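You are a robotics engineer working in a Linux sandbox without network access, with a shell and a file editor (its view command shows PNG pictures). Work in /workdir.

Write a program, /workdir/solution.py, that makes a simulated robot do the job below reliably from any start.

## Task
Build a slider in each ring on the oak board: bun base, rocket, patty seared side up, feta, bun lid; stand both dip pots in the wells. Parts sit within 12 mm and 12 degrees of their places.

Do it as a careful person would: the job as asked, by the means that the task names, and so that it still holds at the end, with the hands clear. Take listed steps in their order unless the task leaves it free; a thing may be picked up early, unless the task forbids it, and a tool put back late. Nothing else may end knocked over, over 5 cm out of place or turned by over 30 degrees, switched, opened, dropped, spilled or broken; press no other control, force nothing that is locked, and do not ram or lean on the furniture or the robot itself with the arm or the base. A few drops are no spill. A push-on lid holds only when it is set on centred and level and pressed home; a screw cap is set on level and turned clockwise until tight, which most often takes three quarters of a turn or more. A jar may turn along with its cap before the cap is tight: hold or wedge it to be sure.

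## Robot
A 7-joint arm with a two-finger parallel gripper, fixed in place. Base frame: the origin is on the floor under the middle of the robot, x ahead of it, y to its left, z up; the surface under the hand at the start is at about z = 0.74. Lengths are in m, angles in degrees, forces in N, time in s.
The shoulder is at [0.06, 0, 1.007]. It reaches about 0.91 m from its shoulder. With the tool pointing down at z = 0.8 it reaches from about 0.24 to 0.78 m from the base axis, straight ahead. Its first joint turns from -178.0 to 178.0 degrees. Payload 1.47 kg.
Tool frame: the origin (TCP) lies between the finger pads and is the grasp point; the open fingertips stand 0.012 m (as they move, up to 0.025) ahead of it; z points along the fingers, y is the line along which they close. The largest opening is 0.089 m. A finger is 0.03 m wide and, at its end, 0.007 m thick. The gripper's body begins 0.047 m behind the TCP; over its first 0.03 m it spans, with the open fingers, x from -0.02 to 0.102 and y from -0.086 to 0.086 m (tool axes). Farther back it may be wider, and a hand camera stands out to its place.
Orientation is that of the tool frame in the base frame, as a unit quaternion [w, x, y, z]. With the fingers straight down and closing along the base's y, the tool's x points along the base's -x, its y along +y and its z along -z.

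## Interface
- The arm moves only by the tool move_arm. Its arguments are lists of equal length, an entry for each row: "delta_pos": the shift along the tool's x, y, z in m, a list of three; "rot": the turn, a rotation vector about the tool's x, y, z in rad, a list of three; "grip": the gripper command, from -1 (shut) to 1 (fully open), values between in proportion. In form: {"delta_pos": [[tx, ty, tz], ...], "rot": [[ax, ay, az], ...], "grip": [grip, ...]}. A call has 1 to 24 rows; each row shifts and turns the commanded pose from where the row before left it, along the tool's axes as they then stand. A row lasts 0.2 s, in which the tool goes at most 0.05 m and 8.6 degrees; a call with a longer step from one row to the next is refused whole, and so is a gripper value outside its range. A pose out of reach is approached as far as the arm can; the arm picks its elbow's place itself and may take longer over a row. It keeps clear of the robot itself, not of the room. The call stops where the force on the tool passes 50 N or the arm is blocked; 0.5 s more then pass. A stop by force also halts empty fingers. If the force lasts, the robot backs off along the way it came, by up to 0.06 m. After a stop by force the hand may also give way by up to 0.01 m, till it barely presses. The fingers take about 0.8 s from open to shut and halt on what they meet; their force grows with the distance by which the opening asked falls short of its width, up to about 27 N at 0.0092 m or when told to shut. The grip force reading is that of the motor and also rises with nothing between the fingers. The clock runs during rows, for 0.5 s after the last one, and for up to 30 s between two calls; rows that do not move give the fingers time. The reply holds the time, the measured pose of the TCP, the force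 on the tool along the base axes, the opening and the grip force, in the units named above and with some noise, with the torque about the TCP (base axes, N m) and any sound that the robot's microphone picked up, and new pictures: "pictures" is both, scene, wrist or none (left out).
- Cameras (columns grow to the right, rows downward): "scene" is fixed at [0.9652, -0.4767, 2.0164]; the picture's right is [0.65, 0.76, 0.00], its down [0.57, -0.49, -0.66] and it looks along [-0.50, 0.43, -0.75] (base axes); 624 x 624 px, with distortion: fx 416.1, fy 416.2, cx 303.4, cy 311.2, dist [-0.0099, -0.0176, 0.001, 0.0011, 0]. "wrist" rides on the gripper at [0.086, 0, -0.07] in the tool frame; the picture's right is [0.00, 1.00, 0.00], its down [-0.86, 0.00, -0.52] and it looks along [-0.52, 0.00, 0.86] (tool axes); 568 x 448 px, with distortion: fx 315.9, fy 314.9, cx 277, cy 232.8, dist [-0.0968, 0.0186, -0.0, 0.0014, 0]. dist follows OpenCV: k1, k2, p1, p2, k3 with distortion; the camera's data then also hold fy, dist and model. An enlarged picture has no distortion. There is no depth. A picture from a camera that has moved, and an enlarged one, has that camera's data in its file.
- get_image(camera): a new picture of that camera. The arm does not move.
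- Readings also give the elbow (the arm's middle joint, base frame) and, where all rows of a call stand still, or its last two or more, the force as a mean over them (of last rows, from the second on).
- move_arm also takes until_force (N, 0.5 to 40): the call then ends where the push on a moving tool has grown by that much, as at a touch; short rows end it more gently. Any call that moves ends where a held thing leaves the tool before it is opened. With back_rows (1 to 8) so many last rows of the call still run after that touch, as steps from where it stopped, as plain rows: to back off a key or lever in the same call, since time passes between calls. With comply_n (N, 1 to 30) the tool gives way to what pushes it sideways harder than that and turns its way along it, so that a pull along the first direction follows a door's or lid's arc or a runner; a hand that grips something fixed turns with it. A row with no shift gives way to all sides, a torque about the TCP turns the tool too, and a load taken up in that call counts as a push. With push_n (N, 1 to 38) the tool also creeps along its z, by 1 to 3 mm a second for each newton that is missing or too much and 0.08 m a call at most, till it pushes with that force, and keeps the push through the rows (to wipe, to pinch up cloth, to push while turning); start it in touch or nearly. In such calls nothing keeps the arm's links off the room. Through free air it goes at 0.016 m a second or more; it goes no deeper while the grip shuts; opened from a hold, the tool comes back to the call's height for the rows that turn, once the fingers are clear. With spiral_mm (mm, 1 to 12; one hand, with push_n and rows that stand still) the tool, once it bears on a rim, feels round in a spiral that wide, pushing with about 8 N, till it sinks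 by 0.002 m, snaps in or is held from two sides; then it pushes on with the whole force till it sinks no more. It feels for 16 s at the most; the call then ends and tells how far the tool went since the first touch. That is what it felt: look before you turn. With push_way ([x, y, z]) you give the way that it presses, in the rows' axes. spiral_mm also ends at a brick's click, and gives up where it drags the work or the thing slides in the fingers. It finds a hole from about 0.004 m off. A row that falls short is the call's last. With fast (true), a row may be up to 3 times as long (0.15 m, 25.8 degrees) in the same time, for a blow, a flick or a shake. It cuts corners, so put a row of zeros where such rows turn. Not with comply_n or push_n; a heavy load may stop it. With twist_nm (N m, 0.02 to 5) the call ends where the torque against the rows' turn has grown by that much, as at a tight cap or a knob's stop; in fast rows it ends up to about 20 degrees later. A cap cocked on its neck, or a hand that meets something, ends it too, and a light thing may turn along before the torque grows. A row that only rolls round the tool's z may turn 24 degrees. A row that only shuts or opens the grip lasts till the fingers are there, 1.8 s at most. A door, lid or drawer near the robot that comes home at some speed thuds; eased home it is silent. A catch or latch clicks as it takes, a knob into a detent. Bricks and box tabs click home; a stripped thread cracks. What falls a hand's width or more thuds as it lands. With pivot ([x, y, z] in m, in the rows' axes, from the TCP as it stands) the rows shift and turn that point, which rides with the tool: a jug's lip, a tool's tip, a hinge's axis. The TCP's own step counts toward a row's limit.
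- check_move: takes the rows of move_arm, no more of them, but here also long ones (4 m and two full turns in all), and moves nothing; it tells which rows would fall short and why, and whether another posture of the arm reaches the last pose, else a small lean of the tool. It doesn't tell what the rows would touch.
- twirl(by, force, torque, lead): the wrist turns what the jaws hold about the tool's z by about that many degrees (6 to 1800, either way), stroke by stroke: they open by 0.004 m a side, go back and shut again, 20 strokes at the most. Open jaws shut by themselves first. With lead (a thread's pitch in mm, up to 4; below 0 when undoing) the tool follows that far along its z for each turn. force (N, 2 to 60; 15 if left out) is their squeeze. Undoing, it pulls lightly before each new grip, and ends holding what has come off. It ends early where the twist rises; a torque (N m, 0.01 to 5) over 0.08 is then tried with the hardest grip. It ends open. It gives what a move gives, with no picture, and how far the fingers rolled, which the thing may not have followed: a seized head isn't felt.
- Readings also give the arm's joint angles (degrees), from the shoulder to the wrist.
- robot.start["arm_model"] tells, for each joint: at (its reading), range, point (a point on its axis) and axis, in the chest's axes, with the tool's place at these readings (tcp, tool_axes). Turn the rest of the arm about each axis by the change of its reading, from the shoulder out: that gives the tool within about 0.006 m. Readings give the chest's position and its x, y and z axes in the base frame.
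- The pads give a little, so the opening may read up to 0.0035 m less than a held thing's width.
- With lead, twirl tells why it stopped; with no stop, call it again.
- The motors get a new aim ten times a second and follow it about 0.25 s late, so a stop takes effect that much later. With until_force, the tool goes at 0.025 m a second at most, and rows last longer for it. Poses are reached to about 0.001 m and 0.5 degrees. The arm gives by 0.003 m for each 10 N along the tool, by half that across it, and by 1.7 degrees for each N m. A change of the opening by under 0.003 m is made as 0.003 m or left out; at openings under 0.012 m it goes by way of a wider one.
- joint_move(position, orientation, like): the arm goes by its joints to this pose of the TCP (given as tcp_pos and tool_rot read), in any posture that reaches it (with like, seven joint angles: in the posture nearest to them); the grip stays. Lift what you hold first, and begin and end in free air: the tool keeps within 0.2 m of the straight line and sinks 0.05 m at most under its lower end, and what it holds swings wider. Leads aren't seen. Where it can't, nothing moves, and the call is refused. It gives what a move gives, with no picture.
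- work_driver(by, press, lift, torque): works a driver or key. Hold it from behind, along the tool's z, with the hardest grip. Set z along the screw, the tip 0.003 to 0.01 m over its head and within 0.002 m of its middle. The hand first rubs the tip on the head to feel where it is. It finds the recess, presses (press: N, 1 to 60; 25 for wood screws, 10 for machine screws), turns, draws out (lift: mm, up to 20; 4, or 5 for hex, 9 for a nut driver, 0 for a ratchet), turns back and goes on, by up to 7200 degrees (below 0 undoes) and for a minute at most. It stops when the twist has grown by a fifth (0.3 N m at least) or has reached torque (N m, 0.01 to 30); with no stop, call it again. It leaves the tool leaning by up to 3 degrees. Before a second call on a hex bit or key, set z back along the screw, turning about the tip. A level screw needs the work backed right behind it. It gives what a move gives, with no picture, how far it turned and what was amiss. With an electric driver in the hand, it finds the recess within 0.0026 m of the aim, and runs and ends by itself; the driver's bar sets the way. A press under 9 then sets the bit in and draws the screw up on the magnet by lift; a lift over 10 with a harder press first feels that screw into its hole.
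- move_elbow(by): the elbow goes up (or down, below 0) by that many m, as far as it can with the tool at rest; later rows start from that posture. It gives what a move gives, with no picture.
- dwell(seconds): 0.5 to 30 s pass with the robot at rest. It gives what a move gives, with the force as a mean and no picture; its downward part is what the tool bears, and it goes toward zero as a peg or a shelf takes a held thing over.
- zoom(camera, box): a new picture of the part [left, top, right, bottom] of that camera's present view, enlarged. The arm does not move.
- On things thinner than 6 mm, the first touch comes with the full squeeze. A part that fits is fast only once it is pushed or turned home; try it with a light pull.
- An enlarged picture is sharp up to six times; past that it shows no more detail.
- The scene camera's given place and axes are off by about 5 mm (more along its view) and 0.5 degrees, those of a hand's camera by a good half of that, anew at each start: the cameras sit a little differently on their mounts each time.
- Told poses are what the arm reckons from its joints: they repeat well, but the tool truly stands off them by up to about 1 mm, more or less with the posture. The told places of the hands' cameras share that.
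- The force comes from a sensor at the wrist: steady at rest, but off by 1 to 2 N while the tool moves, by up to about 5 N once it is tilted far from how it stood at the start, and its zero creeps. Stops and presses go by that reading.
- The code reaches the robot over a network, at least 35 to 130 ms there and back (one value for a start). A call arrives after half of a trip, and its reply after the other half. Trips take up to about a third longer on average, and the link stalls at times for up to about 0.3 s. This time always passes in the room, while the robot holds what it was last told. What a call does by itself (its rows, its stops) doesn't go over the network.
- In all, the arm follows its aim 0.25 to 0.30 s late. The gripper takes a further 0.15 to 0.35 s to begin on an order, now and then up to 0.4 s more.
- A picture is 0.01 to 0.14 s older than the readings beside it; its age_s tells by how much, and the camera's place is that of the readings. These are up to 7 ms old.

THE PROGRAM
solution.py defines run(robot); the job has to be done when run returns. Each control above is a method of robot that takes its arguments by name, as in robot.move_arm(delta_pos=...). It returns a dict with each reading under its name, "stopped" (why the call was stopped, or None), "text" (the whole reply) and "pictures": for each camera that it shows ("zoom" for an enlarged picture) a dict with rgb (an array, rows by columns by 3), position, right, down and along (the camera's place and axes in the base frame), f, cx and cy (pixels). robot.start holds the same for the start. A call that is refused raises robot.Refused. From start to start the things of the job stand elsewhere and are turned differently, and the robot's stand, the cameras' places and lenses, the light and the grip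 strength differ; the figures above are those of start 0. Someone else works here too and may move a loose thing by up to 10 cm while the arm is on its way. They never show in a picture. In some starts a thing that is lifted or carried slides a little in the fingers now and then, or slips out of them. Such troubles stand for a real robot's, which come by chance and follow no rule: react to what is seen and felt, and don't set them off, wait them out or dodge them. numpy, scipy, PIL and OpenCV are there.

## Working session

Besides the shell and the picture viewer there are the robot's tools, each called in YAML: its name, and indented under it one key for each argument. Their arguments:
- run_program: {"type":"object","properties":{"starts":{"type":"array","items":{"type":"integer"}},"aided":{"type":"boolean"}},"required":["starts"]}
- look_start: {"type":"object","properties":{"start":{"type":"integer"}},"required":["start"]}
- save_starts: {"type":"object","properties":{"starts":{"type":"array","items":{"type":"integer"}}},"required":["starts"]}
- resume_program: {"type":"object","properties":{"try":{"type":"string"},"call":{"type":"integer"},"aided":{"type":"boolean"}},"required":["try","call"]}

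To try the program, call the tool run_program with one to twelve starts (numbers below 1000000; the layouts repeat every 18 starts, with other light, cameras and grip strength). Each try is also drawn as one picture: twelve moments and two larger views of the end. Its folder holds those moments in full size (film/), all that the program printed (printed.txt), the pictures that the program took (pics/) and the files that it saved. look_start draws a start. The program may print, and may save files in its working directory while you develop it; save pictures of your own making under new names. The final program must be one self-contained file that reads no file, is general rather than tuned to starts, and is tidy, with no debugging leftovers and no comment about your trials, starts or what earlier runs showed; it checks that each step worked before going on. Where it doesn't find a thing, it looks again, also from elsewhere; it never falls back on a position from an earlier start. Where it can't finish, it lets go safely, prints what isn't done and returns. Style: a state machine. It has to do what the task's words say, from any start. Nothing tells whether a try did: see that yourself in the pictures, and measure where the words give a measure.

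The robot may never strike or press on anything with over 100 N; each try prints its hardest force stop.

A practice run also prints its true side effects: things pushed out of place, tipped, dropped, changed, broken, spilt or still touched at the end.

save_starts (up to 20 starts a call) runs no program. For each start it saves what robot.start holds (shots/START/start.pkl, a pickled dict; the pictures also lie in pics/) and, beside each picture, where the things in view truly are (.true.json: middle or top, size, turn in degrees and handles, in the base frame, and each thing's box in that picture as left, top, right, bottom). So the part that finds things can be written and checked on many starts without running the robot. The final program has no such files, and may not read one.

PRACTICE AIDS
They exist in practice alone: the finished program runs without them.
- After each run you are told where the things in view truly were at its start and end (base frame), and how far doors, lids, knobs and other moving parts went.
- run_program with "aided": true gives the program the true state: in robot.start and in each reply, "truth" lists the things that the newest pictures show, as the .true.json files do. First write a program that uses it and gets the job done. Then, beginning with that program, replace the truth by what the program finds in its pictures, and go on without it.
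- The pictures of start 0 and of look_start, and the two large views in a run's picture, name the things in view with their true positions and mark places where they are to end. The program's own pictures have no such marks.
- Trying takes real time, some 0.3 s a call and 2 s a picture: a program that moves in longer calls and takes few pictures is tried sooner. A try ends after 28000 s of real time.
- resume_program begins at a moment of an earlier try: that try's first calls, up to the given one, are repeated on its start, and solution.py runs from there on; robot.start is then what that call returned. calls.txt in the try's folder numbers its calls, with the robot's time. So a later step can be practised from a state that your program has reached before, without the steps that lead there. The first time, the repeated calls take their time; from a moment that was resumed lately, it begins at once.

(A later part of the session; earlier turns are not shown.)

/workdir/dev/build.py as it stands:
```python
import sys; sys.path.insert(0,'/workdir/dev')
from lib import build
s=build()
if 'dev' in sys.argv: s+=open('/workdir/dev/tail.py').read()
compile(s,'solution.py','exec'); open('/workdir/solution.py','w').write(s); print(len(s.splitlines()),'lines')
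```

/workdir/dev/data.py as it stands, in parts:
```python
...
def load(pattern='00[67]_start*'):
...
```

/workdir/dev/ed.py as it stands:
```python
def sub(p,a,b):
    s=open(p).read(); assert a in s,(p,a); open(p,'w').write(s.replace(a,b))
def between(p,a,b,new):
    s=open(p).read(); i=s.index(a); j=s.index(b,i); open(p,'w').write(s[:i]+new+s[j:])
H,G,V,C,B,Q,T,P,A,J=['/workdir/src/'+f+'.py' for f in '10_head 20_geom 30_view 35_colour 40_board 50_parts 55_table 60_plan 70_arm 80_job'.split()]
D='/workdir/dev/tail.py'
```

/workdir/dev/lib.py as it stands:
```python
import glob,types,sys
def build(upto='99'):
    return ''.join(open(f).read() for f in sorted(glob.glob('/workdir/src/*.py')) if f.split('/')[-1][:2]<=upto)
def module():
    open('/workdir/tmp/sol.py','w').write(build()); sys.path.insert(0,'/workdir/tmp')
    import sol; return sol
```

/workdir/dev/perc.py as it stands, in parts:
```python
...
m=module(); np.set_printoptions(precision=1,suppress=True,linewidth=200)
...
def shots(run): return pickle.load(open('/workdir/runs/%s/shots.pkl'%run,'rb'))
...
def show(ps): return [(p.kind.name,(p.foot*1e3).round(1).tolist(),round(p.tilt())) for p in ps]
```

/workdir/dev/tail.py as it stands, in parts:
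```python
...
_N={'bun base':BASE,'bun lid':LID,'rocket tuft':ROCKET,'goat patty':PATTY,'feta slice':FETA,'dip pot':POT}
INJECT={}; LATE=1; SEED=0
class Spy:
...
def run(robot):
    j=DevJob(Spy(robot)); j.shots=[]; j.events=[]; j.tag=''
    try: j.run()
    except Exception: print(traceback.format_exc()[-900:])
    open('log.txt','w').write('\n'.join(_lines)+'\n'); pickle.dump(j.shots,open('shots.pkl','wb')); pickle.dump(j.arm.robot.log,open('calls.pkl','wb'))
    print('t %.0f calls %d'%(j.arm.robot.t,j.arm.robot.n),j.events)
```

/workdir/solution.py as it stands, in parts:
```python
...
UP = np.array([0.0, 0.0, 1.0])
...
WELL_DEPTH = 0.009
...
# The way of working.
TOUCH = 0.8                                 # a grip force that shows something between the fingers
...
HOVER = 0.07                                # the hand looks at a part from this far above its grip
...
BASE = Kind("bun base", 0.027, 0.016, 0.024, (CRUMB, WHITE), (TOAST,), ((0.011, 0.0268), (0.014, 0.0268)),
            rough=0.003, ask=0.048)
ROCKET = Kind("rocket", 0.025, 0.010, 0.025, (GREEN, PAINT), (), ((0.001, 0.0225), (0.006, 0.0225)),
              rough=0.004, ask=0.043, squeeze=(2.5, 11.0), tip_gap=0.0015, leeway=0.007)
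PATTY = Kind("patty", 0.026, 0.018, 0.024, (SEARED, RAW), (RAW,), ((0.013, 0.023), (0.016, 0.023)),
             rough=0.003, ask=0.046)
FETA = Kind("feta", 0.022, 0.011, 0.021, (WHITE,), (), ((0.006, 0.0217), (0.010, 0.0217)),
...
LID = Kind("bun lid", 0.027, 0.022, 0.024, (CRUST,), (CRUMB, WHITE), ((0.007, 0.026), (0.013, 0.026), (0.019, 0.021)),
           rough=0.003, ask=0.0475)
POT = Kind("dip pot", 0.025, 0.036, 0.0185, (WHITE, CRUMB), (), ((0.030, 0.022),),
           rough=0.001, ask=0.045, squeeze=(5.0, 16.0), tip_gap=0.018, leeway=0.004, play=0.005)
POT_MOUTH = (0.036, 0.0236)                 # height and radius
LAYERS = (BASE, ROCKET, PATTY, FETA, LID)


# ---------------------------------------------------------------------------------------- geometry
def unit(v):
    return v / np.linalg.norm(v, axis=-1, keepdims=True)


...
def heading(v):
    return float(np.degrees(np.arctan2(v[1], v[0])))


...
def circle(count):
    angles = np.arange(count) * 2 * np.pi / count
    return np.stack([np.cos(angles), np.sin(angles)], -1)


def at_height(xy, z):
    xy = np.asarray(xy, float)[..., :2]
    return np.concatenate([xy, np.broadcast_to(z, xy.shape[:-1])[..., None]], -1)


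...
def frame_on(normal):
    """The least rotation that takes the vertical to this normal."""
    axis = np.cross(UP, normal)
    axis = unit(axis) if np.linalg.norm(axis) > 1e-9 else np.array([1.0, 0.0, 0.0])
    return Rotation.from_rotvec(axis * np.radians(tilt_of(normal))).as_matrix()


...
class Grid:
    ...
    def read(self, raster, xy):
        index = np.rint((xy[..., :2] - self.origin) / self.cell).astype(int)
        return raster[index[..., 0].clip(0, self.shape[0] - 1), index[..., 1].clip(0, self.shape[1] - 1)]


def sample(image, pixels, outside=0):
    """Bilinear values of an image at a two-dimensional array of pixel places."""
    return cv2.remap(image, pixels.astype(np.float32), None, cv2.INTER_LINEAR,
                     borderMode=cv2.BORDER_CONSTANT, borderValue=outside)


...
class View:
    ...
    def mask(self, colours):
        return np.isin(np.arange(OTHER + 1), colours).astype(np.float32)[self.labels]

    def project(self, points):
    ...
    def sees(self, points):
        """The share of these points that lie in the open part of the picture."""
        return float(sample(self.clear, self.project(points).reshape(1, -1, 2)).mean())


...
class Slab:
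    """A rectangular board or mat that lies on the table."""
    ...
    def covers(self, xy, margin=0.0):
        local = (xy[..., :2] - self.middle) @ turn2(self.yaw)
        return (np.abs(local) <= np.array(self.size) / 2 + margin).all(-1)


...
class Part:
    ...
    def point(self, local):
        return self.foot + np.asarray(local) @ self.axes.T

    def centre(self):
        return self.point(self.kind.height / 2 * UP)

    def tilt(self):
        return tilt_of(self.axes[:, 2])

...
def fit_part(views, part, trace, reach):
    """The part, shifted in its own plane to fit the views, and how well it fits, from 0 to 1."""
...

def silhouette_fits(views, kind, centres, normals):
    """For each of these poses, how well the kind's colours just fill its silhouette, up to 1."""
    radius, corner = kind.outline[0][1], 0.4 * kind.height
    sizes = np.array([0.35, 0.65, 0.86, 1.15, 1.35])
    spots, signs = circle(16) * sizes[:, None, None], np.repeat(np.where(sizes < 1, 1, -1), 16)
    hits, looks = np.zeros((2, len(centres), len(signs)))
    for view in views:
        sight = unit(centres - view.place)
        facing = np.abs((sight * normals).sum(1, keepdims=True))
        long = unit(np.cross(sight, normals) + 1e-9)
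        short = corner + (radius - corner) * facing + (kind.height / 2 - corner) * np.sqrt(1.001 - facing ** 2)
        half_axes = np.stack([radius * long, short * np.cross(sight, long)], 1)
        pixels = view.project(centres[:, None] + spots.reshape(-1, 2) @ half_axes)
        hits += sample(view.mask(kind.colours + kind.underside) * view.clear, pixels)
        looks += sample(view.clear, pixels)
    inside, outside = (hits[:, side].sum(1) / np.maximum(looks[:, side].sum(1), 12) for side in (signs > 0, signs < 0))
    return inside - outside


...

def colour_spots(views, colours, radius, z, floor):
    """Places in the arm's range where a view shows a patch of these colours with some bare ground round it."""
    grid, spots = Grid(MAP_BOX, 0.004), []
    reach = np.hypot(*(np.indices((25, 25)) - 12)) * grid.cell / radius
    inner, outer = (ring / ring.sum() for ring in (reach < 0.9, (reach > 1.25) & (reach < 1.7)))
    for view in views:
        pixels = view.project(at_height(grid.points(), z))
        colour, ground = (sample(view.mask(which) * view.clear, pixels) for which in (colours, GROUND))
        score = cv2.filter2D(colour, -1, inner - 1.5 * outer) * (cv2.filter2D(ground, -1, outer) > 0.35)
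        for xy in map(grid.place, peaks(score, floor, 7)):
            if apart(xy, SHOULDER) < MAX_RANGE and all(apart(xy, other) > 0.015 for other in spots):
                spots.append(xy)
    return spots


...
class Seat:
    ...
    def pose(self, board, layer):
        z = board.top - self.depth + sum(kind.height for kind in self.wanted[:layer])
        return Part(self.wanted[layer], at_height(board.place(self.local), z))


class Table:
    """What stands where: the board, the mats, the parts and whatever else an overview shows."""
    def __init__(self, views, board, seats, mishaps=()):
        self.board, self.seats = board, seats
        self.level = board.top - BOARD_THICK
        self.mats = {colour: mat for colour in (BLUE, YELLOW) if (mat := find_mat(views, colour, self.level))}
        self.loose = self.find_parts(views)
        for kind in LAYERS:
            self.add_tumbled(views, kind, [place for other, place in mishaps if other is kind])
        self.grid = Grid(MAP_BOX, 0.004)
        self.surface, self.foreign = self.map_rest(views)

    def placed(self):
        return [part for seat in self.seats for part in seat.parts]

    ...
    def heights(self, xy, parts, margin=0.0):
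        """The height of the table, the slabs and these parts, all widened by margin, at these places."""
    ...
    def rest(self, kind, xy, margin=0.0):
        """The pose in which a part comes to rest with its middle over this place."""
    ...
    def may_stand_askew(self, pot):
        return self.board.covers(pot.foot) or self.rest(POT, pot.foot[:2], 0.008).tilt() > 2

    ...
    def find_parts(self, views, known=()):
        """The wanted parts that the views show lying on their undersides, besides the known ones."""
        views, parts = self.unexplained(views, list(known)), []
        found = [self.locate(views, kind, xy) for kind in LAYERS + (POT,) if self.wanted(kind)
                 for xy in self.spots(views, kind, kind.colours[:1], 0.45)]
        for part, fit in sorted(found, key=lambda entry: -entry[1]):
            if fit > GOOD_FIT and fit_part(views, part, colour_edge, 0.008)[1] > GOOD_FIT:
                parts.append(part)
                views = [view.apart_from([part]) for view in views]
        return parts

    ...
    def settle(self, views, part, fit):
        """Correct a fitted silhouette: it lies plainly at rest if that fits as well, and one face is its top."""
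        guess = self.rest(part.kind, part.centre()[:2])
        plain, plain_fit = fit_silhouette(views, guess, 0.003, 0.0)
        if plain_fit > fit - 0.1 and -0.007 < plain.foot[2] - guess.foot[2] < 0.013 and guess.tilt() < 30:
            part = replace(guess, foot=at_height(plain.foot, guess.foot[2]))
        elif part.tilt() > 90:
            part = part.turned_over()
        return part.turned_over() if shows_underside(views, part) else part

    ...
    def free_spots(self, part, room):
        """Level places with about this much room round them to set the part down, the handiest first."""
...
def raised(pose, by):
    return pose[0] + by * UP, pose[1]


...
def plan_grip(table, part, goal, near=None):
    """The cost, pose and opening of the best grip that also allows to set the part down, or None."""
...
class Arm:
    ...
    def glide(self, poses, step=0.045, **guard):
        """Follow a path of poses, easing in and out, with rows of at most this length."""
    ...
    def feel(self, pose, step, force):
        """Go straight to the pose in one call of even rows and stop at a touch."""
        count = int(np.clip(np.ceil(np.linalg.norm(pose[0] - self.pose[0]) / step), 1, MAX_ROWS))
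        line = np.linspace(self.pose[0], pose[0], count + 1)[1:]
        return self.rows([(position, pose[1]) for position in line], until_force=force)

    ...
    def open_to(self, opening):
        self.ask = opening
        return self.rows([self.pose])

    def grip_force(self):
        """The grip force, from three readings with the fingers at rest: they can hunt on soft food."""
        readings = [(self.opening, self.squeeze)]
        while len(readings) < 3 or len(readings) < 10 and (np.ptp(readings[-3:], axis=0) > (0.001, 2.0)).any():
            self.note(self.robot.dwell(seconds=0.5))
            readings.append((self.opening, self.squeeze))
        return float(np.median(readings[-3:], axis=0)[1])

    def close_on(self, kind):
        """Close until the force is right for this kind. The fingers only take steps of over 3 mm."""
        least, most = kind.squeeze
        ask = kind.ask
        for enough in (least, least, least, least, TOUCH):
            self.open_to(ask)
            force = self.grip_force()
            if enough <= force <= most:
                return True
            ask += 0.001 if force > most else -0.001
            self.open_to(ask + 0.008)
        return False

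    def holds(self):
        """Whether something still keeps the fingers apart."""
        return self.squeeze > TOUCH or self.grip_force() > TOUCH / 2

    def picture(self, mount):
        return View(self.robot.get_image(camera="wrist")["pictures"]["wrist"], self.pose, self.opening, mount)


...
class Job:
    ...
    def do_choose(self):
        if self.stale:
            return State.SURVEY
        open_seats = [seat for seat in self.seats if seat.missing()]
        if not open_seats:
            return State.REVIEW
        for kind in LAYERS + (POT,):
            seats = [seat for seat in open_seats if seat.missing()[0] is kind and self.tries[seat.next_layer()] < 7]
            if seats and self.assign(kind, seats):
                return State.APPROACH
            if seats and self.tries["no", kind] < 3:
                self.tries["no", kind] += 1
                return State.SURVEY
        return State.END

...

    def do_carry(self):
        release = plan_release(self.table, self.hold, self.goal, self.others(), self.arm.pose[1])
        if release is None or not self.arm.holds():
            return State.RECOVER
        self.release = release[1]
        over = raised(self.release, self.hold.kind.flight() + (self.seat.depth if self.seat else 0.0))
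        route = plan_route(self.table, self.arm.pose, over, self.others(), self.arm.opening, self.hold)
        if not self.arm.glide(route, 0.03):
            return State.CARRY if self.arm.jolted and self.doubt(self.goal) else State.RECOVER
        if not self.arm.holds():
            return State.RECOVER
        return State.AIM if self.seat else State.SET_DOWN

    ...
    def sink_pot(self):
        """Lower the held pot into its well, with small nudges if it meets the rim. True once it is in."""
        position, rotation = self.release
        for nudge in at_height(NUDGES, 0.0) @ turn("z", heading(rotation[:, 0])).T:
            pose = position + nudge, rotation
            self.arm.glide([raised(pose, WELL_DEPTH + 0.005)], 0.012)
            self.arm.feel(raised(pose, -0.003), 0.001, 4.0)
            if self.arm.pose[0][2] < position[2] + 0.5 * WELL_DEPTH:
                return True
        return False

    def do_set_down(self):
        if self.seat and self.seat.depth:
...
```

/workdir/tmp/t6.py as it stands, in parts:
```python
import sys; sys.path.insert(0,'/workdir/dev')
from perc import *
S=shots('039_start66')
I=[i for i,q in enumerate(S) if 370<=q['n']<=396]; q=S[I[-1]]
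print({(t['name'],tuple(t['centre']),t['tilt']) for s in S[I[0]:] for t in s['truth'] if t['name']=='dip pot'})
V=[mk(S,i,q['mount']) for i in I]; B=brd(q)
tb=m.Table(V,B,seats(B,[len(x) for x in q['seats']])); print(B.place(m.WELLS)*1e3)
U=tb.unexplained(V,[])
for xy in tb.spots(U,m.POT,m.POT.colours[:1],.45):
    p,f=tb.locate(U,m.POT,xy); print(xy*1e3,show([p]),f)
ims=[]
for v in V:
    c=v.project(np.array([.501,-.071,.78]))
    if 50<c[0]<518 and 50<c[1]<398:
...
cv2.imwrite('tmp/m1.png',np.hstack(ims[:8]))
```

View /workdir/tmp/m1.png

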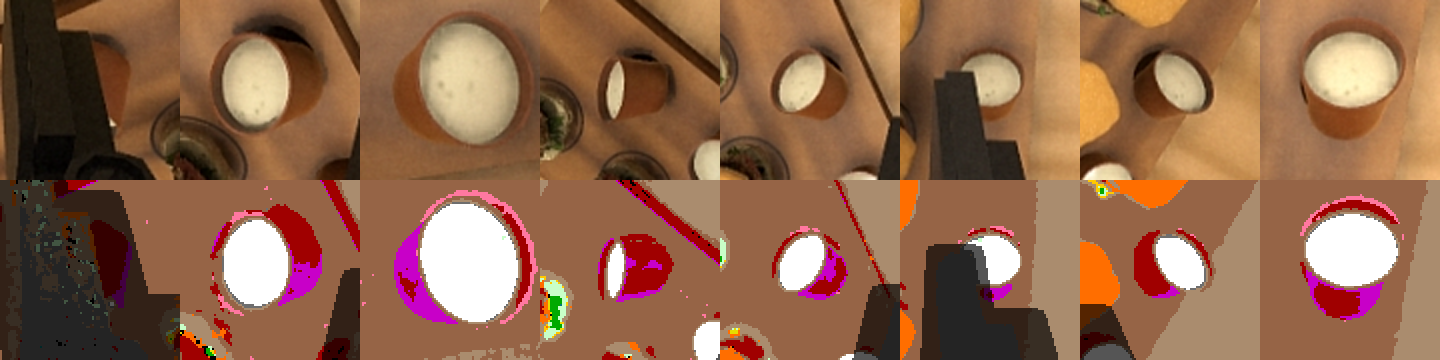

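```bash
cd /workdir; python3 - <<'E'
import sys; sys.path.insert(0,'/workdir/dev')
from ed import *
between(Q,'def silhouette_fits(','def colour_spots(','''def rounded_disc(kind):
    """What shows in a kind's colours: the height of its middle, its radius, half its thickness, its edge's radius.

    Of a pot that is the dip. The rim hides some of it, which counts as a thickness below zero."""
    if kind is POT:
        return 0.0325, 0.0225, -0.003, 0.0
    return kind.height / 2, kind.outline[0][1], kind.height / 2, 0.4 * kind.height


def silhouette_fits(views, kind, middles, normals):
    """For each of these poses, how well the kind's colours just fill its silhouette, up to 1."""
    _, radius, half, edge = rounded_disc(kind)
    sizes = np.array([0.35, 0.65, 0.86, 1.15, 1.35])
    spots, inner = (circle(16) * sizes[:, None, None]).reshape(-1, 2), np.repeat(sizes < 1, 16)
    hits, looks = np.zeros((2, len(middles), len(spots)))
    for view in views:
        sight = unit(middles - view.place)
        facing = -(sight * normals).sum(1, keepdims=True)
        long = unit(np.cross(sight, normals) + 1e-9)
        short = edge + (radius - edge) * np.abs(facing) + (half - edge) * np.sqrt(1.001 - facing ** 2)
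        pixels = view.project(middles[:, None] + spots @ np.stack([radius * long, short * np.cross(sight, long)], 1))
        in_sight = facing > 0.2 if kind is POT else 1.0
        hits += in_sight * sample(view.mask(kind.colours + kind.underside) * view.clear, pixels)
        looks += in_sight * sample(view.clear, pixels)
    inside, outside = (hits[:, side].sum(1) / np.maximum(looks[:, side].sum(1), 12) for side in (inner, ~inner))
    return inside - outside


def fit_silhouette(views, part, shift, swing):
    """The part, moved by about shift and its axis by about swing to fill its silhouette best, and that fit."""
    height, random = rounded_disc(part.kind)[0], np.random.default_rng(0)
    best = np.concatenate([part.point(height * UP), part.axes[:, 2]])[None]
    spread = np.append(np.broadcast_to(shift, 3), [swing] * 3)
    for scale in 0.8 ** np.arange(12):
        varied = best[random.integers(len(best), size=400)] + scale * spread * random.normal(size=(400, 6))
        poses = np.vstack([best, varied])
        poses[:, 3:] = unit(poses[:, 3:])
        fits = silhouette_fits(views, part.kind, poses[:, :3], poses[:, 3:])
        best = poses[np.argsort(-fits)[:20]]
    middle, normal = best[0, :3], best[0, 3:]
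    return Part(part.kind, middle - height * normal, frame_on(normal), True), float(fits.max())


''')
sub(T,'''        for kind in LAYERS:
            self.add_tumbled''','''        for kind in KINDS:
            self.add_tumbled''')
sub(T,'for kind in LAYERS + (POT,) if','for kind in KINDS if')
sub(J,'for kind in LAYERS + (POT,):','for kind in KINDS:')
sub(H,'LAYERS = (BASE, ROCKET, PATTY, FETA, LID)\n','LAYERS = (BASE, ROCKET, PATTY, FETA, LID)\nKINDS = LAYERS + (POT,)\n')
sub(T,'return self.board.covers(pot.foot) or self.rest(POT, pot.foot[:2], 0.008).tilt() > 2','return self.board.covers(pot.foot) or max(pot.tilt(), self.rest(POT, pot.foot[:2], 0.008).tilt()) > 2')
sub(T,'''        guess = self.rest(part.kind, part.centre()[:2])
''','''        if part.kind is POT:
            return replace(part, tumbled=part.tilt() > 40)
        guess = self.rest(part.kind, part.centre()[:2])
''')
between(A,'    def close_on(self, kind):','    def picture(','''    def close_on(self, kind):
        """Close until the force is right for this kind. The fingers only take steps of over 3 mm."""
        least, most = kind.squeeze
        ask = kind.ask
        for _ in range(5):
            self.open_to(ask)
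            force = self.grip_force()
            if least <= force <= most:
                return True
            ask += 0.001 if force > most else -0.001
            self.open_to(ask + 0.008)
        return False

    def holds(self, kind):
        """Whether the fingers still press on a part of this kind."""
        least = kind.squeeze[0]
        return self.squeeze > least or self.grip_force() > least / 2

''')
between(H,'TOUCH = 0.8','GOOD_FIT,','')
s=open(J).read().replace('self.arm.holds()','self.holds()'); open(J,'w').write(s)
sub(J,'''    def do_carry(self):''','''    def holds(self):
        return self.hold is not None and self.arm.holds(self.hold.kind)

    def do_carry(self):''')
sub(J,'if self.hold and self.holds():','if self.holds():')
sub(J,'''            self.arm.feel(raised(pose, -0.003), 0.001, 4.0)
''','''            if not self.holds():
                break
            self.arm.feel(raised(pose, -0.003), 0.001, 4.0)
''')
sub(J,'''            self.arm.glide([raised(pose, WELL_DEPTH + 0.005)], 0.012)
''','''            self.arm.glide([raised(pose, WELL_DEPTH + 0.005)], 0.012)
''')
sub(J,'''            if self.arm.pose[0][2] < position[2] + 0.5 * WELL_DEPTH:
                return True
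''','''            if self.arm.pose[0][2] < position[2] + 0.5 * WELL_DEPTH:
                return True
            if not self.holds():
                break
''')
sub(D,"    try: j.run()","""    if PRESET:
        j.mount=np.array(PRESET['mount']); j.wood=np.array(PRESET['wood']); j.board=Slab(np.array(PRESET['board'][0]),*PRESET['board'][1:])
        for x,c in zip(j.seats,PRESET['seats']): x.parts=[x.pose(j.board,i) for i in range(c)]
        j.table=Table.__new__(Table); j.table.seats=j.seats; j.table.loose=[]; j.arm.ask=j.arm.opening
        j.mishaps=[({k.name:k for k in KINDS}[a],np.array(b)) for a,b in PRESET['mishaps']]
    try: j.run()""")
sub(D,"INJECT={}; LATE=1; SEED=0","INJECT={}; LATE=1; SEED=0; PRESET=None")
open('/workdir/dev/build.py','w').write('''import sys,pickle; sys.path.insert(0,'/workdir/dev')
from lib import build
s=build()
if 'dev' in sys.argv:
    t=open('/workdir/dev/tail.py').read()
    for a in sys.argv[2:]:
        k,v=a.split('=',1)
        if k=='PRESET':   # run,call,[mishaps]
            run,n,mis=eval(v); q=[q for q in pickle.load(open('/workdir/runs/%s/shots.pkl'%run,'rb')) if q['n']<=n][-1]
            v=repr(dict(mount=q['mount'].tolist(),wood=q['wood'].tolist(),board=(q['board'][0].tolist(),float(q['board'][1]),float(q['board'][2])),seats=[len(x) for x in q['seats']],mishaps=mis))
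        t=t.replace('class Spy:',k+'='+v+'\\nclass Spy:')
    s+=t
compile(s,'solution.py','exec'); open('/workdir/solution.py','w').write(s); print(len(s.splitlines()),'lines')
''')
E
cat >> tmp/t6.py <<'E'
print('loose',show(tb.loose),[(p.tumbled,p.centre()*1e3,m.heading(p.axes[:,2])) for p in tb.loose])
for xy in tb.spots(U,m.POT,m.POT.colours,.25):
    g=m.Part(m.POT,m.at_height(xy,tb.heights(xy,tb.placed())+.005)); vs=[v for v in U if v.sees(g.foot)]
    if vs: p,f=m.fit_silhouette(vs,g,.012,1.); print(xy*1e3,len(vs),p.centre()*1e3,'%.0f %.2f'%(p.tilt(),f))
for p in tb.loose:
    print('edge fit',m.fit_part(V,p,m.colour_edge,.008)[1]); G=tb.free_spots(p,.06); g=m.plan_grip(tb,p,G[0]); print(show(G[:1]),g)
E
python3 tmp/t6.py | tail -22
```

```text
[792. 308.] [('dip pot', [787.1, 318.8, 739.9], 0)] 0.19189931276164895
[184. 424.] [('dip pot', [176.0, 418.0, 739.9], 0)] 0.07752735852362931
[368.7  20.9] [('dip pot', [368.7, 20.9, 834.9], 0)] 0.0
[463.5  15.3] [('dip pot', [468.4, 21.6, 834.9], 0)] 0.03144943750803098
[558.4   9.8] [('dip pot', [558.4, 9.8, 834.9], 0)] 0.0
loose [('dip pot', [490.6, -73.0, 760.0], 38)] [(False, array([501.5, -71. , 774.2]), 10.400727209448794)]
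[508. -64.] 10 [501.5 -71.  774.2] 38 0.96
[788. 216.] 3 [802.4 223.8 744.2] 33 0.73
[792. 308.] 3 [824.8 325.7 768.4] 73 0.73
[856. 220.] 2 [801.8 227.1 733.2] 17 0.70
[512. -80.] 11 [501.5 -71.1 773.5] 39 0.95
[544.  24.] 6 [521.1   1.9 900.8] 80 0.78
[224. 668.] 2 [200.3 681.4 759.7] 64 0.67
[184. 424.] 4 [200.7 443.7 803.5] 74 0.55
[368.  40.] 5 [363.2  61.1 884.4] 144 0.26
[368.7  20.9] 5 [337.3  63.6 880.5] 144 0.30
[463.5  15.3] 9 [496.4  -4.5 855.6] 99 0.74
[558.4   9.8] 5 [540.3  59.2 868.7] 97 0.55
edge fit 0.5379835040814749
[('dip pot', [492.0, -188.0, 739.9], 0)] (np.float64(5.599654083664762), (array([ 0.5, -0.1,  0.8]), array([[ 0.9,  0.3, -0.2],
       [ 0.3, -0.9,  0. ],
       [-0.2, -0.1, -1. ]])), 0.07400000000000001)
```

```bash
cd /workdir && ls && wc -l src/* && cat src/10_head* src/20_geom* src/30_view*
```

```text
dev
pics
runs
shots
solution.py
src
start0
tmp
  121 src/10_head.py
   87 src/20_geom.py
  130 src/30_view.py
   26 src/35_colour.py
  136 src/40_board.py
  183 src/50_parts.py
  193 src/55_table.py
  214 src/60_plan.py
  100 src/70_arm.py
  394 src/80_job.py
 1584 total
"""Build three sliders in the rings of the oak board and stand both dip pots in its wells.

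The hand camera does all the looking. It is calibrated on the board's rings, the table is mapped,
and a state machine then moves one part at a time: look, grip lightly, carry low, measure the part
in the hand, set it down, look again. Lengths are in m, angles in degrees, forces in N.
"""
import copy
from collections import Counter
from dataclasses import dataclass, field, replace
from enum import Enum, auto
from functools import lru_cache

import cv2
import numpy as np
from scipy.optimize import least_squares, linprog
from scipy.spatial.transform import Rotation, Slerp

UP = np.array([0.0, 0.0, 1.0])

# The robot.
SHOULDER = np.array([0.06, 0.0, 1.007])
WRIST_BACK, WRIST_SIDE = 0.247, 0.076       # wrist centre: behind the TCP, beside the tool's axis
UPPER_ARM, FOREARM = 0.2977, 0.3512
UPPER_ARM_KINK, FOREARM_KINK = np.radians([10.16, 12.75])
MAX_ROWS = 24
FULL_OPENING = 0.089
PAD_HALF = 0.015
HAND_BOXES = (((-0.02, -0.086, -0.077), (0.075, 0.086, -0.044)),     # corners in the tool frame: the gripper's neck,
              ((0.05, -0.045, -0.11), (0.102, 0.045, -0.068)),       # the camera,
              ((-0.055, -0.075, -0.17), (0.056, 0.075, -0.079)),     # the gripper's body
              ((-0.07, -0.13, -0.32), (0.07, 0.13, -0.19)))          # and the wrist
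MAX_RANGE = 0.885                           # from the first joint's axis
CAMERA_AT = np.array([0.086, 0.0, -0.07])   # tool frame
CAMERA_ALONG = np.array([-0.518, 0.0, 0.855])
DOWN_LEAN = 31                              # the lean at which the camera looks straight down

# The furniture. Rings and wells are given along and across the board, from its middle.
TABLE_Z = 0.74
MAT_THICK = 0.008
BOARD_THICK = 0.018
BOARD_SIZE = (0.30, 0.17)
RINGS, RING_RADIUS = np.array([[-0.095, 0.035], [0.0, 0.035], [0.095, 0.035]]), 0.0318
WELLS, WELL_RADIUS = np.array([[-0.0475, -0.047], [0.0475, -0.047]]), 0.0213
WELL_DEPTH = 0.009
FOREIGN_HEIGHT, CLOTH_HEIGHT = 0.12, 0.015  # taken for things that are no part of the job

# The way of working.
GOOD_FIT, POOR_FIT, NO_FIT = 0.45, 0.27, 0.1    # of a part's outline, from 0 to 1
HOVER = 0.07                                # the hand looks at a part from this far above its grip
NUDGES = 0.002 * np.array([[0, 0], [1, 0], [-1, 0], [0, 1], [0, -1]])   # for a pot that meets its well's rim
YAWS = np.arange(-150, 151, 10)             # of the hand, from the way that the arm points
LEANS = (-47, 70)                           # the least and the most that the hand can lean just above the table
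TIPS_UPRIGHT = 66                           # let go at this tilt or less, a part falls the right way up
NEARBY = 0.13                               # what lies this near a part bears on its grip
LOOK_OPENING = 0.014                        # nearly shut fingers hide the least
SWEEPS = (((56, 28, 0, -28, -56), (-50, 0, 50)),    # bearings of the far and the near overviews,
          ((70, 42, 14, -14, -42, -70), (-66, -22, 22, 66)))    # and others for a second look
MAP_BOX = (0.0, 1.10, -0.80, 0.80)          # x from, x to, y from, y to

WOOD, OAK, BLUE, YELLOW, CRUMB, CRUST, GREEN, SEARED, WHITE, GREY, CLOTH, PAINT, RAW, TOAST, OTHER = range(15)
GROUND = (WOOD, OAK, BLUE, YELLOW)

# Paleness, redness and brightness against the table's wood, then the spread of paleness and of
# redness, and the spread of brightness downward (shadows) and upward.
PALETTE = {
    WOOD: (0.00, 0.00, 0.00, 0.075, 0.03, 0.45, 0.2),
    OAK: (0.00, 0.08, -0.25, 0.09, 0.03, 0.5, 0.2),
    BLUE: (0.92, -0.22, -0.27, 0.12, 0.06, 0.6, 0.2),
    YELLOW: (-0.52, -0.28, 0.20, 0.10, 0.04, 0.6, 0.2),
    CRUMB: (0.14, -0.13, 0.33, 0.06, 0.03, 0.5, 0.2),
    CRUST: (-0.30, -0.04, 0.00, 0.06, 0.035, 0.5, 0.2),
    GREEN: (-0.30, -0.56, -0.45, 0.15, 0.08, 0.8, 0.25),
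    SEARED: (-0.11, 0.28, -1.00, 0.13, 0.08, 0.7, 0.2),
    WHITE: (0.33, -0.09, 0.40, 0.05, 0.035, 0.4, 0.3),
    GREY: (0.36, -0.09, -0.60, 0.08, 0.04, 0.9, 0.3),
    CLOTH: (-0.24, 0.17, -0.25, 0.07, 0.04, 0.25, 0.2),
    PAINT: (0.25, -0.60, -0.50, 0.10, 0.10, 0.6, 0.4),
    RAW: (0.12, 0.19, -0.20, 0.06, 0.035, 0.4, 0.2),
    TOAST: (-0.02, -0.085, 0.22, 0.07, 0.022, 0.3, 0.2),
}


@dataclass(frozen=True)
class Kind:
    name: str
    radius: float
    height: float
    foot_radius: float
    colours: tuple          # its own colour, then what glare or shade make of it
    underside: tuple        # the colour by which its underside is told from its top, if it has one
    outline: tuple          # heights and radii of the circles that bound what shows in its colour
    rough: float            # how far its edge strays from these circles
    ask: float              # the opening that is asked for to grip it
    squeeze: tuple = (0.9, 6.0)     # least and most grip force: soft food keeps a dent from 7 N on
    tip_gap: float = 0.002          # from its underside up to the fingertips
    leeway: float = 0.006           # farther from its place than this, it is set again
    play: float = 0.009             # slid farther than this in the fingers, it is gripped again

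    def flight(self):
        """How high it is carried: a short fall if it slips, but one that leaves it below the fingers."""
        return max(self.height - self.tip_gap + 0.001, 0.012)

    def loose_opening(self):
        return 2 * self.radius + 0.010


BASE = Kind("bun base", 0.027, 0.016, 0.024, (CRUMB, WHITE), (TOAST,), ((0.011, 0.0268), (0.014, 0.0268)),
            rough=0.003, ask=0.048)
ROCKET = Kind("rocket", 0.025, 0.010, 0.025, (GREEN, PAINT), (), ((0.001, 0.0225), (0.006, 0.0225)),
              rough=0.004, ask=0.043, squeeze=(2.5, 11.0), tip_gap=0.0015, leeway=0.007)
PATTY = Kind("patty", 0.026, 0.018, 0.024, (SEARED, RAW), (RAW,), ((0.013, 0.023), (0.016, 0.023)),
             rough=0.003, ask=0.046)
FETA = Kind("feta", 0.022, 0.011, 0.021, (WHITE,), (), ((0.006, 0.0217), (0.010, 0.0217)),
            rough=0.001, ask=0.0421, squeeze=(1.5, 6.0), tip_gap=0.0015)
LID = Kind("bun lid", 0.027, 0.022, 0.024, (CRUST,), (CRUMB, WHITE), ((0.007, 0.026), (0.013, 0.026), (0.019, 0.021)),
           rough=0.003, ask=0.0475)
POT = Kind("dip pot", 0.025, 0.036, 0.0185, (WHITE, CRUMB), (), ((0.030, 0.022),),
           rough=0.001, ask=0.045, squeeze=(5.0, 16.0), tip_gap=0.018, leeway=0.004, play=0.005)
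POT_MOUTH = (0.036, 0.0236)                 # height and radius
LAYERS = (BASE, ROCKET, PATTY, FETA, LID)
KINDS = LAYERS + (POT,)


# ---------------------------------------------------------------------------------------- geometry

def unit(v):
    return v / np.linalg.norm(v, axis=-1, keepdims=True)


def wrap(angle, period=360.0):
    return (angle + period / 2) % period - period / 2


def turn(axis, angle):
    return Rotation.from_euler(axis, angle, degrees=True).as_matrix()


def turn2(angle):
    return turn("z", angle)[:2, :2]


def heading(v):
    return float(np.degrees(np.arctan2(v[1], v[0])))


def azimuth(p):
    return heading(np.asarray(p)[:2] - SHOULDER[:2])


def apart(p, q):
    """Horizontal distance."""
    return float(np.hypot(p[0] - q[0], p[1] - q[1]))


def circle(count):
    angles = np.arange(count) * 2 * np.pi / count
    return np.stack([np.cos(angles), np.sin(angles)], -1)


def at_height(xy, z):
    xy = np.asarray(xy, float)[..., :2]
    return np.concatenate([xy, np.broadcast_to(z, xy.shape[:-1])[..., None]], -1)


def tilt_of(normal):
    return float(np.degrees(np.arccos(np.clip(normal[2], -1, 1))))


def frame_on(normal):
    """The least rotation that takes the vertical to this normal."""
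    axis = np.cross(UP, normal)
    axis = unit(axis) if np.linalg.norm(axis) > 1e-9 else np.array([1.0, 0.0, 0.0])
    return Rotation.from_rotvec(axis * np.radians(tilt_of(normal))).as_matrix()


def angle_between(first, second):
    """The angle of the turn from one set of axes to another."""
    return float(np.degrees(np.arccos(np.clip((np.trace(first.T @ second) - 1) / 2, -1, 1))))


def tool_rotation(yaw, lean=0.0):
    """Fingers down, the camera's side towards yaw, the fingers swung towards that side by lean."""
    return turn("z", yaw) @ turn("y", -lean) @ np.diag([1.0, -1.0, -1.0])


def tip_ahead(opening):
    """How far the fingertips stand ahead of the TCP; they move on an arc."""
    return float(np.sqrt(0.055 ** 2 - (opening / 2 - 0.009) ** 2) - 0.0297)


def finger_boxes(opening):
    """Boxes (low corner, high corner) in the tool frame that enclose both fingers."""
    tip, boxes = tip_ahead(opening), []
    for start, end, half, thick in ((0.0, 0.018, 0.015, 0.007), (0.018, 0.040, 0.016, 0.015),
                                    (0.040, 0.075, 0.018, 0.030)):
        for inner, outer in ((opening / 2, opening / 2 + thick), (-opening / 2 - thick, -opening / 2)):
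            boxes.append((np.array([-half, inner, tip - end]), np.array([half, outer, tip - start])))
    return boxes


def box_points(low, high, spacing):
    """Points on the faces of a box."""
    ticks = [np.linspace(a, b, max(2, int(np.ceil((b - a) / spacing)) + 1)) for a, b in zip(low, high)]
    points = np.stack(np.meshgrid(*ticks), -1).reshape(-1, 3)
    return points[(np.isclose(points, low) | np.isclose(points, high)).any(1)]


SPOKES = circle(48)


# ---------------------------------------------------------------------------------------- pictures

class Grid:
    """A square raster on a level plane; rows run along x, columns along y."""

    def __init__(self, box, cell):
        self.cell = cell
        self.origin = np.array([box[0], box[2]])
        self.shape = (int(round((box[1] - box[0]) / cell)), int(round((box[3] - box[2]) / cell)))

    def points(self):
        return self.place(np.stack(np.indices(self.shape), -1))

    def place(self, index):
        return self.origin + np.asarray(index) * self.cell

    def read(self, raster, xy):
        index = np.rint((xy[..., :2] - self.origin) / self.cell).astype(int)
        return raster[index[..., 0].clip(0, self.shape[0] - 1), index[..., 1].clip(0, self.shape[1] - 1)]


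def sample(image, pixels, outside=0):
    """Bilinear values of an image at a two-dimensional array of pixel places."""
    return cv2.remap(image, pixels.astype(np.float32), None, cv2.INTER_LINEAR,
                     borderMode=cv2.BORDER_CONSTANT, borderValue=outside)


def disc(radius):
    size = 2 * int(round(radius)) + 1
    return cv2.getStructuringElement(cv2.MORPH_ELLIPSE, (size, size))


def opened(mask, radius):
    """The mask without its specks and thin lines."""
    return cv2.morphologyEx(mask.astype(np.uint8), cv2.MORPH_OPEN, disc(radius))


def peaks(score, floor, radius):
    """Indices of the local maxima above floor, the best first, at least radius apart."""
    window = np.ones((int(radius) | 1,) * 2, np.uint8)
    found = np.argwhere((score >= cv2.dilate(score, window)) & (score > floor))
    kept = []
    for index in sorted(found, key=lambda i: -score[tuple(i)]):
        if all(np.linalg.norm(index - other) >= radius for other in kept):
            kept.append(index)
    return kept


class View:
    """A picture of the hand camera with the camera's pose; mount corrects the pose that was told."""

    def __init__(self, picture, tool, opening, mount):
        self.rgb = np.asarray(picture["rgb"])
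        self.tool, self.opening = tool, opening
        self.told_place = np.asarray(picture["position"], float)
        self.told_axes = Rotation.from_matrix(
            np.stack([picture["right"], picture["down"], picture["along"]], 1)).as_matrix()
        self.matrix = np.array([[picture["f"], 0, picture["cx"]],
                                [0, picture.get("fy", picture["f"]), picture["cy"]], [0, 0, 1]], float)
        self.dist = np.asarray(picture.get("dist", np.zeros(5)), float)
        self.grey = np.log(self.rgb.astype(np.float32).mean(2) + 6)
        self.labels = None
        self.remount(mount)

    def aim(self, mount):
        self.place = self.told_place + self.told_axes @ mount[:3]
        self.axes = self.told_axes @ Rotation.from_rotvec(mount[3:]).as_matrix()

    def remount(self, mount):
        """Take up a mount correction and mark the pixels that the fingers do not hide."""
        self.aim(mount)
        self.clear = np.pad(np.ones(np.subtract(self.grey.shape, 6), np.float32), 3)
        position, rotation = self.tool
        fingers = [position + box_points(low, high, 0.01) @ rotation.T for low, high in finger_boxes(self.opening)]
        self.clear = self.behind(fingers, 4 if mount.any() else 16).clear

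    def shadow(self, points, margin):
        """The pixels that a convex body covers."""
        covered = np.zeros(self.grey.shape, np.uint8)
        pixels = self.project(points)
        pixels = pixels[np.abs(pixels).max(1) < 2000]
        if len(pixels) > 2:
            cv2.fillConvexPoly(covered, cv2.convexHull(np.rint(pixels).astype(np.int32)), 1)
        return cv2.dilate(covered, disc(margin)) > 0

    def behind(self, bodies, margin=2):
        """This view with all that these bodies hide marked as unseen."""
        view = copy.copy(self)
        for points in bodies:
            view.clear = view.clear * ~self.shadow(points, margin)
        return view

    def apart_from(self, parts):
        """This view with the colours that these parts account for wiped out."""
        view = copy.copy(self)
        for part in parts:
            own = self.shadow(part.body(0.005), 1) & np.isin(self.labels, part.kind.colours + part.kind.underside * part.tumbled)
            view.labels = np.where(own, OTHER, view.labels).astype(np.uint8)
        return view

    def mask(self, colours):
        return np.isin(np.arange(OTHER + 1), colours).astype(np.float32)[self.labels]

    def project(self, points):
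        local = (points - self.place) @ self.axes
        depth = np.maximum(local[..., 2], 1e-3)
        x, y = local[..., 0] / depth, local[..., 1] / depth
        k1, k2, p1, p2, k3 = self.dist
        r2 = x * x + y * y
        gain = 1 + r2 * (k1 + r2 * (k2 + r2 * k3))
        bent = np.stack([x * gain + 2 * p1 * x * y + p2 * (r2 + 2 * x * x),
                         y * gain + p1 * (r2 + 2 * y * y) + 2 * p2 * x * y], -1)
        pixels = bent * np.diag(self.matrix)[:2] + self.matrix[:2, 2]
        return np.where((r2 < 4)[..., None], pixels, -1e4)

    def sights(self, pixels):
        """Directions through pixels in the camera's own axes."""
        flat = cv2.undistortPointsIter(np.asarray(pixels, float).reshape(-1, 1, 2), self.matrix, self.dist,
                                       None, None, (cv2.TERM_CRITERIA_COUNT, 15, 0))
        return at_height(flat.reshape(-1, 2), 1.0)

    def on_plane(self, sights, z):
        rays = sights @ self.axes.T
        return (self.place + rays * ((z - self.place[2]) / rays[:, 2])[:, None])[:, :2]

    def sees(self, points):
        """The share of these points that lie in the open part of the picture."""
        return float(sample(self.clear, self.project(points).reshape(1, -1, 2)).mean())
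```

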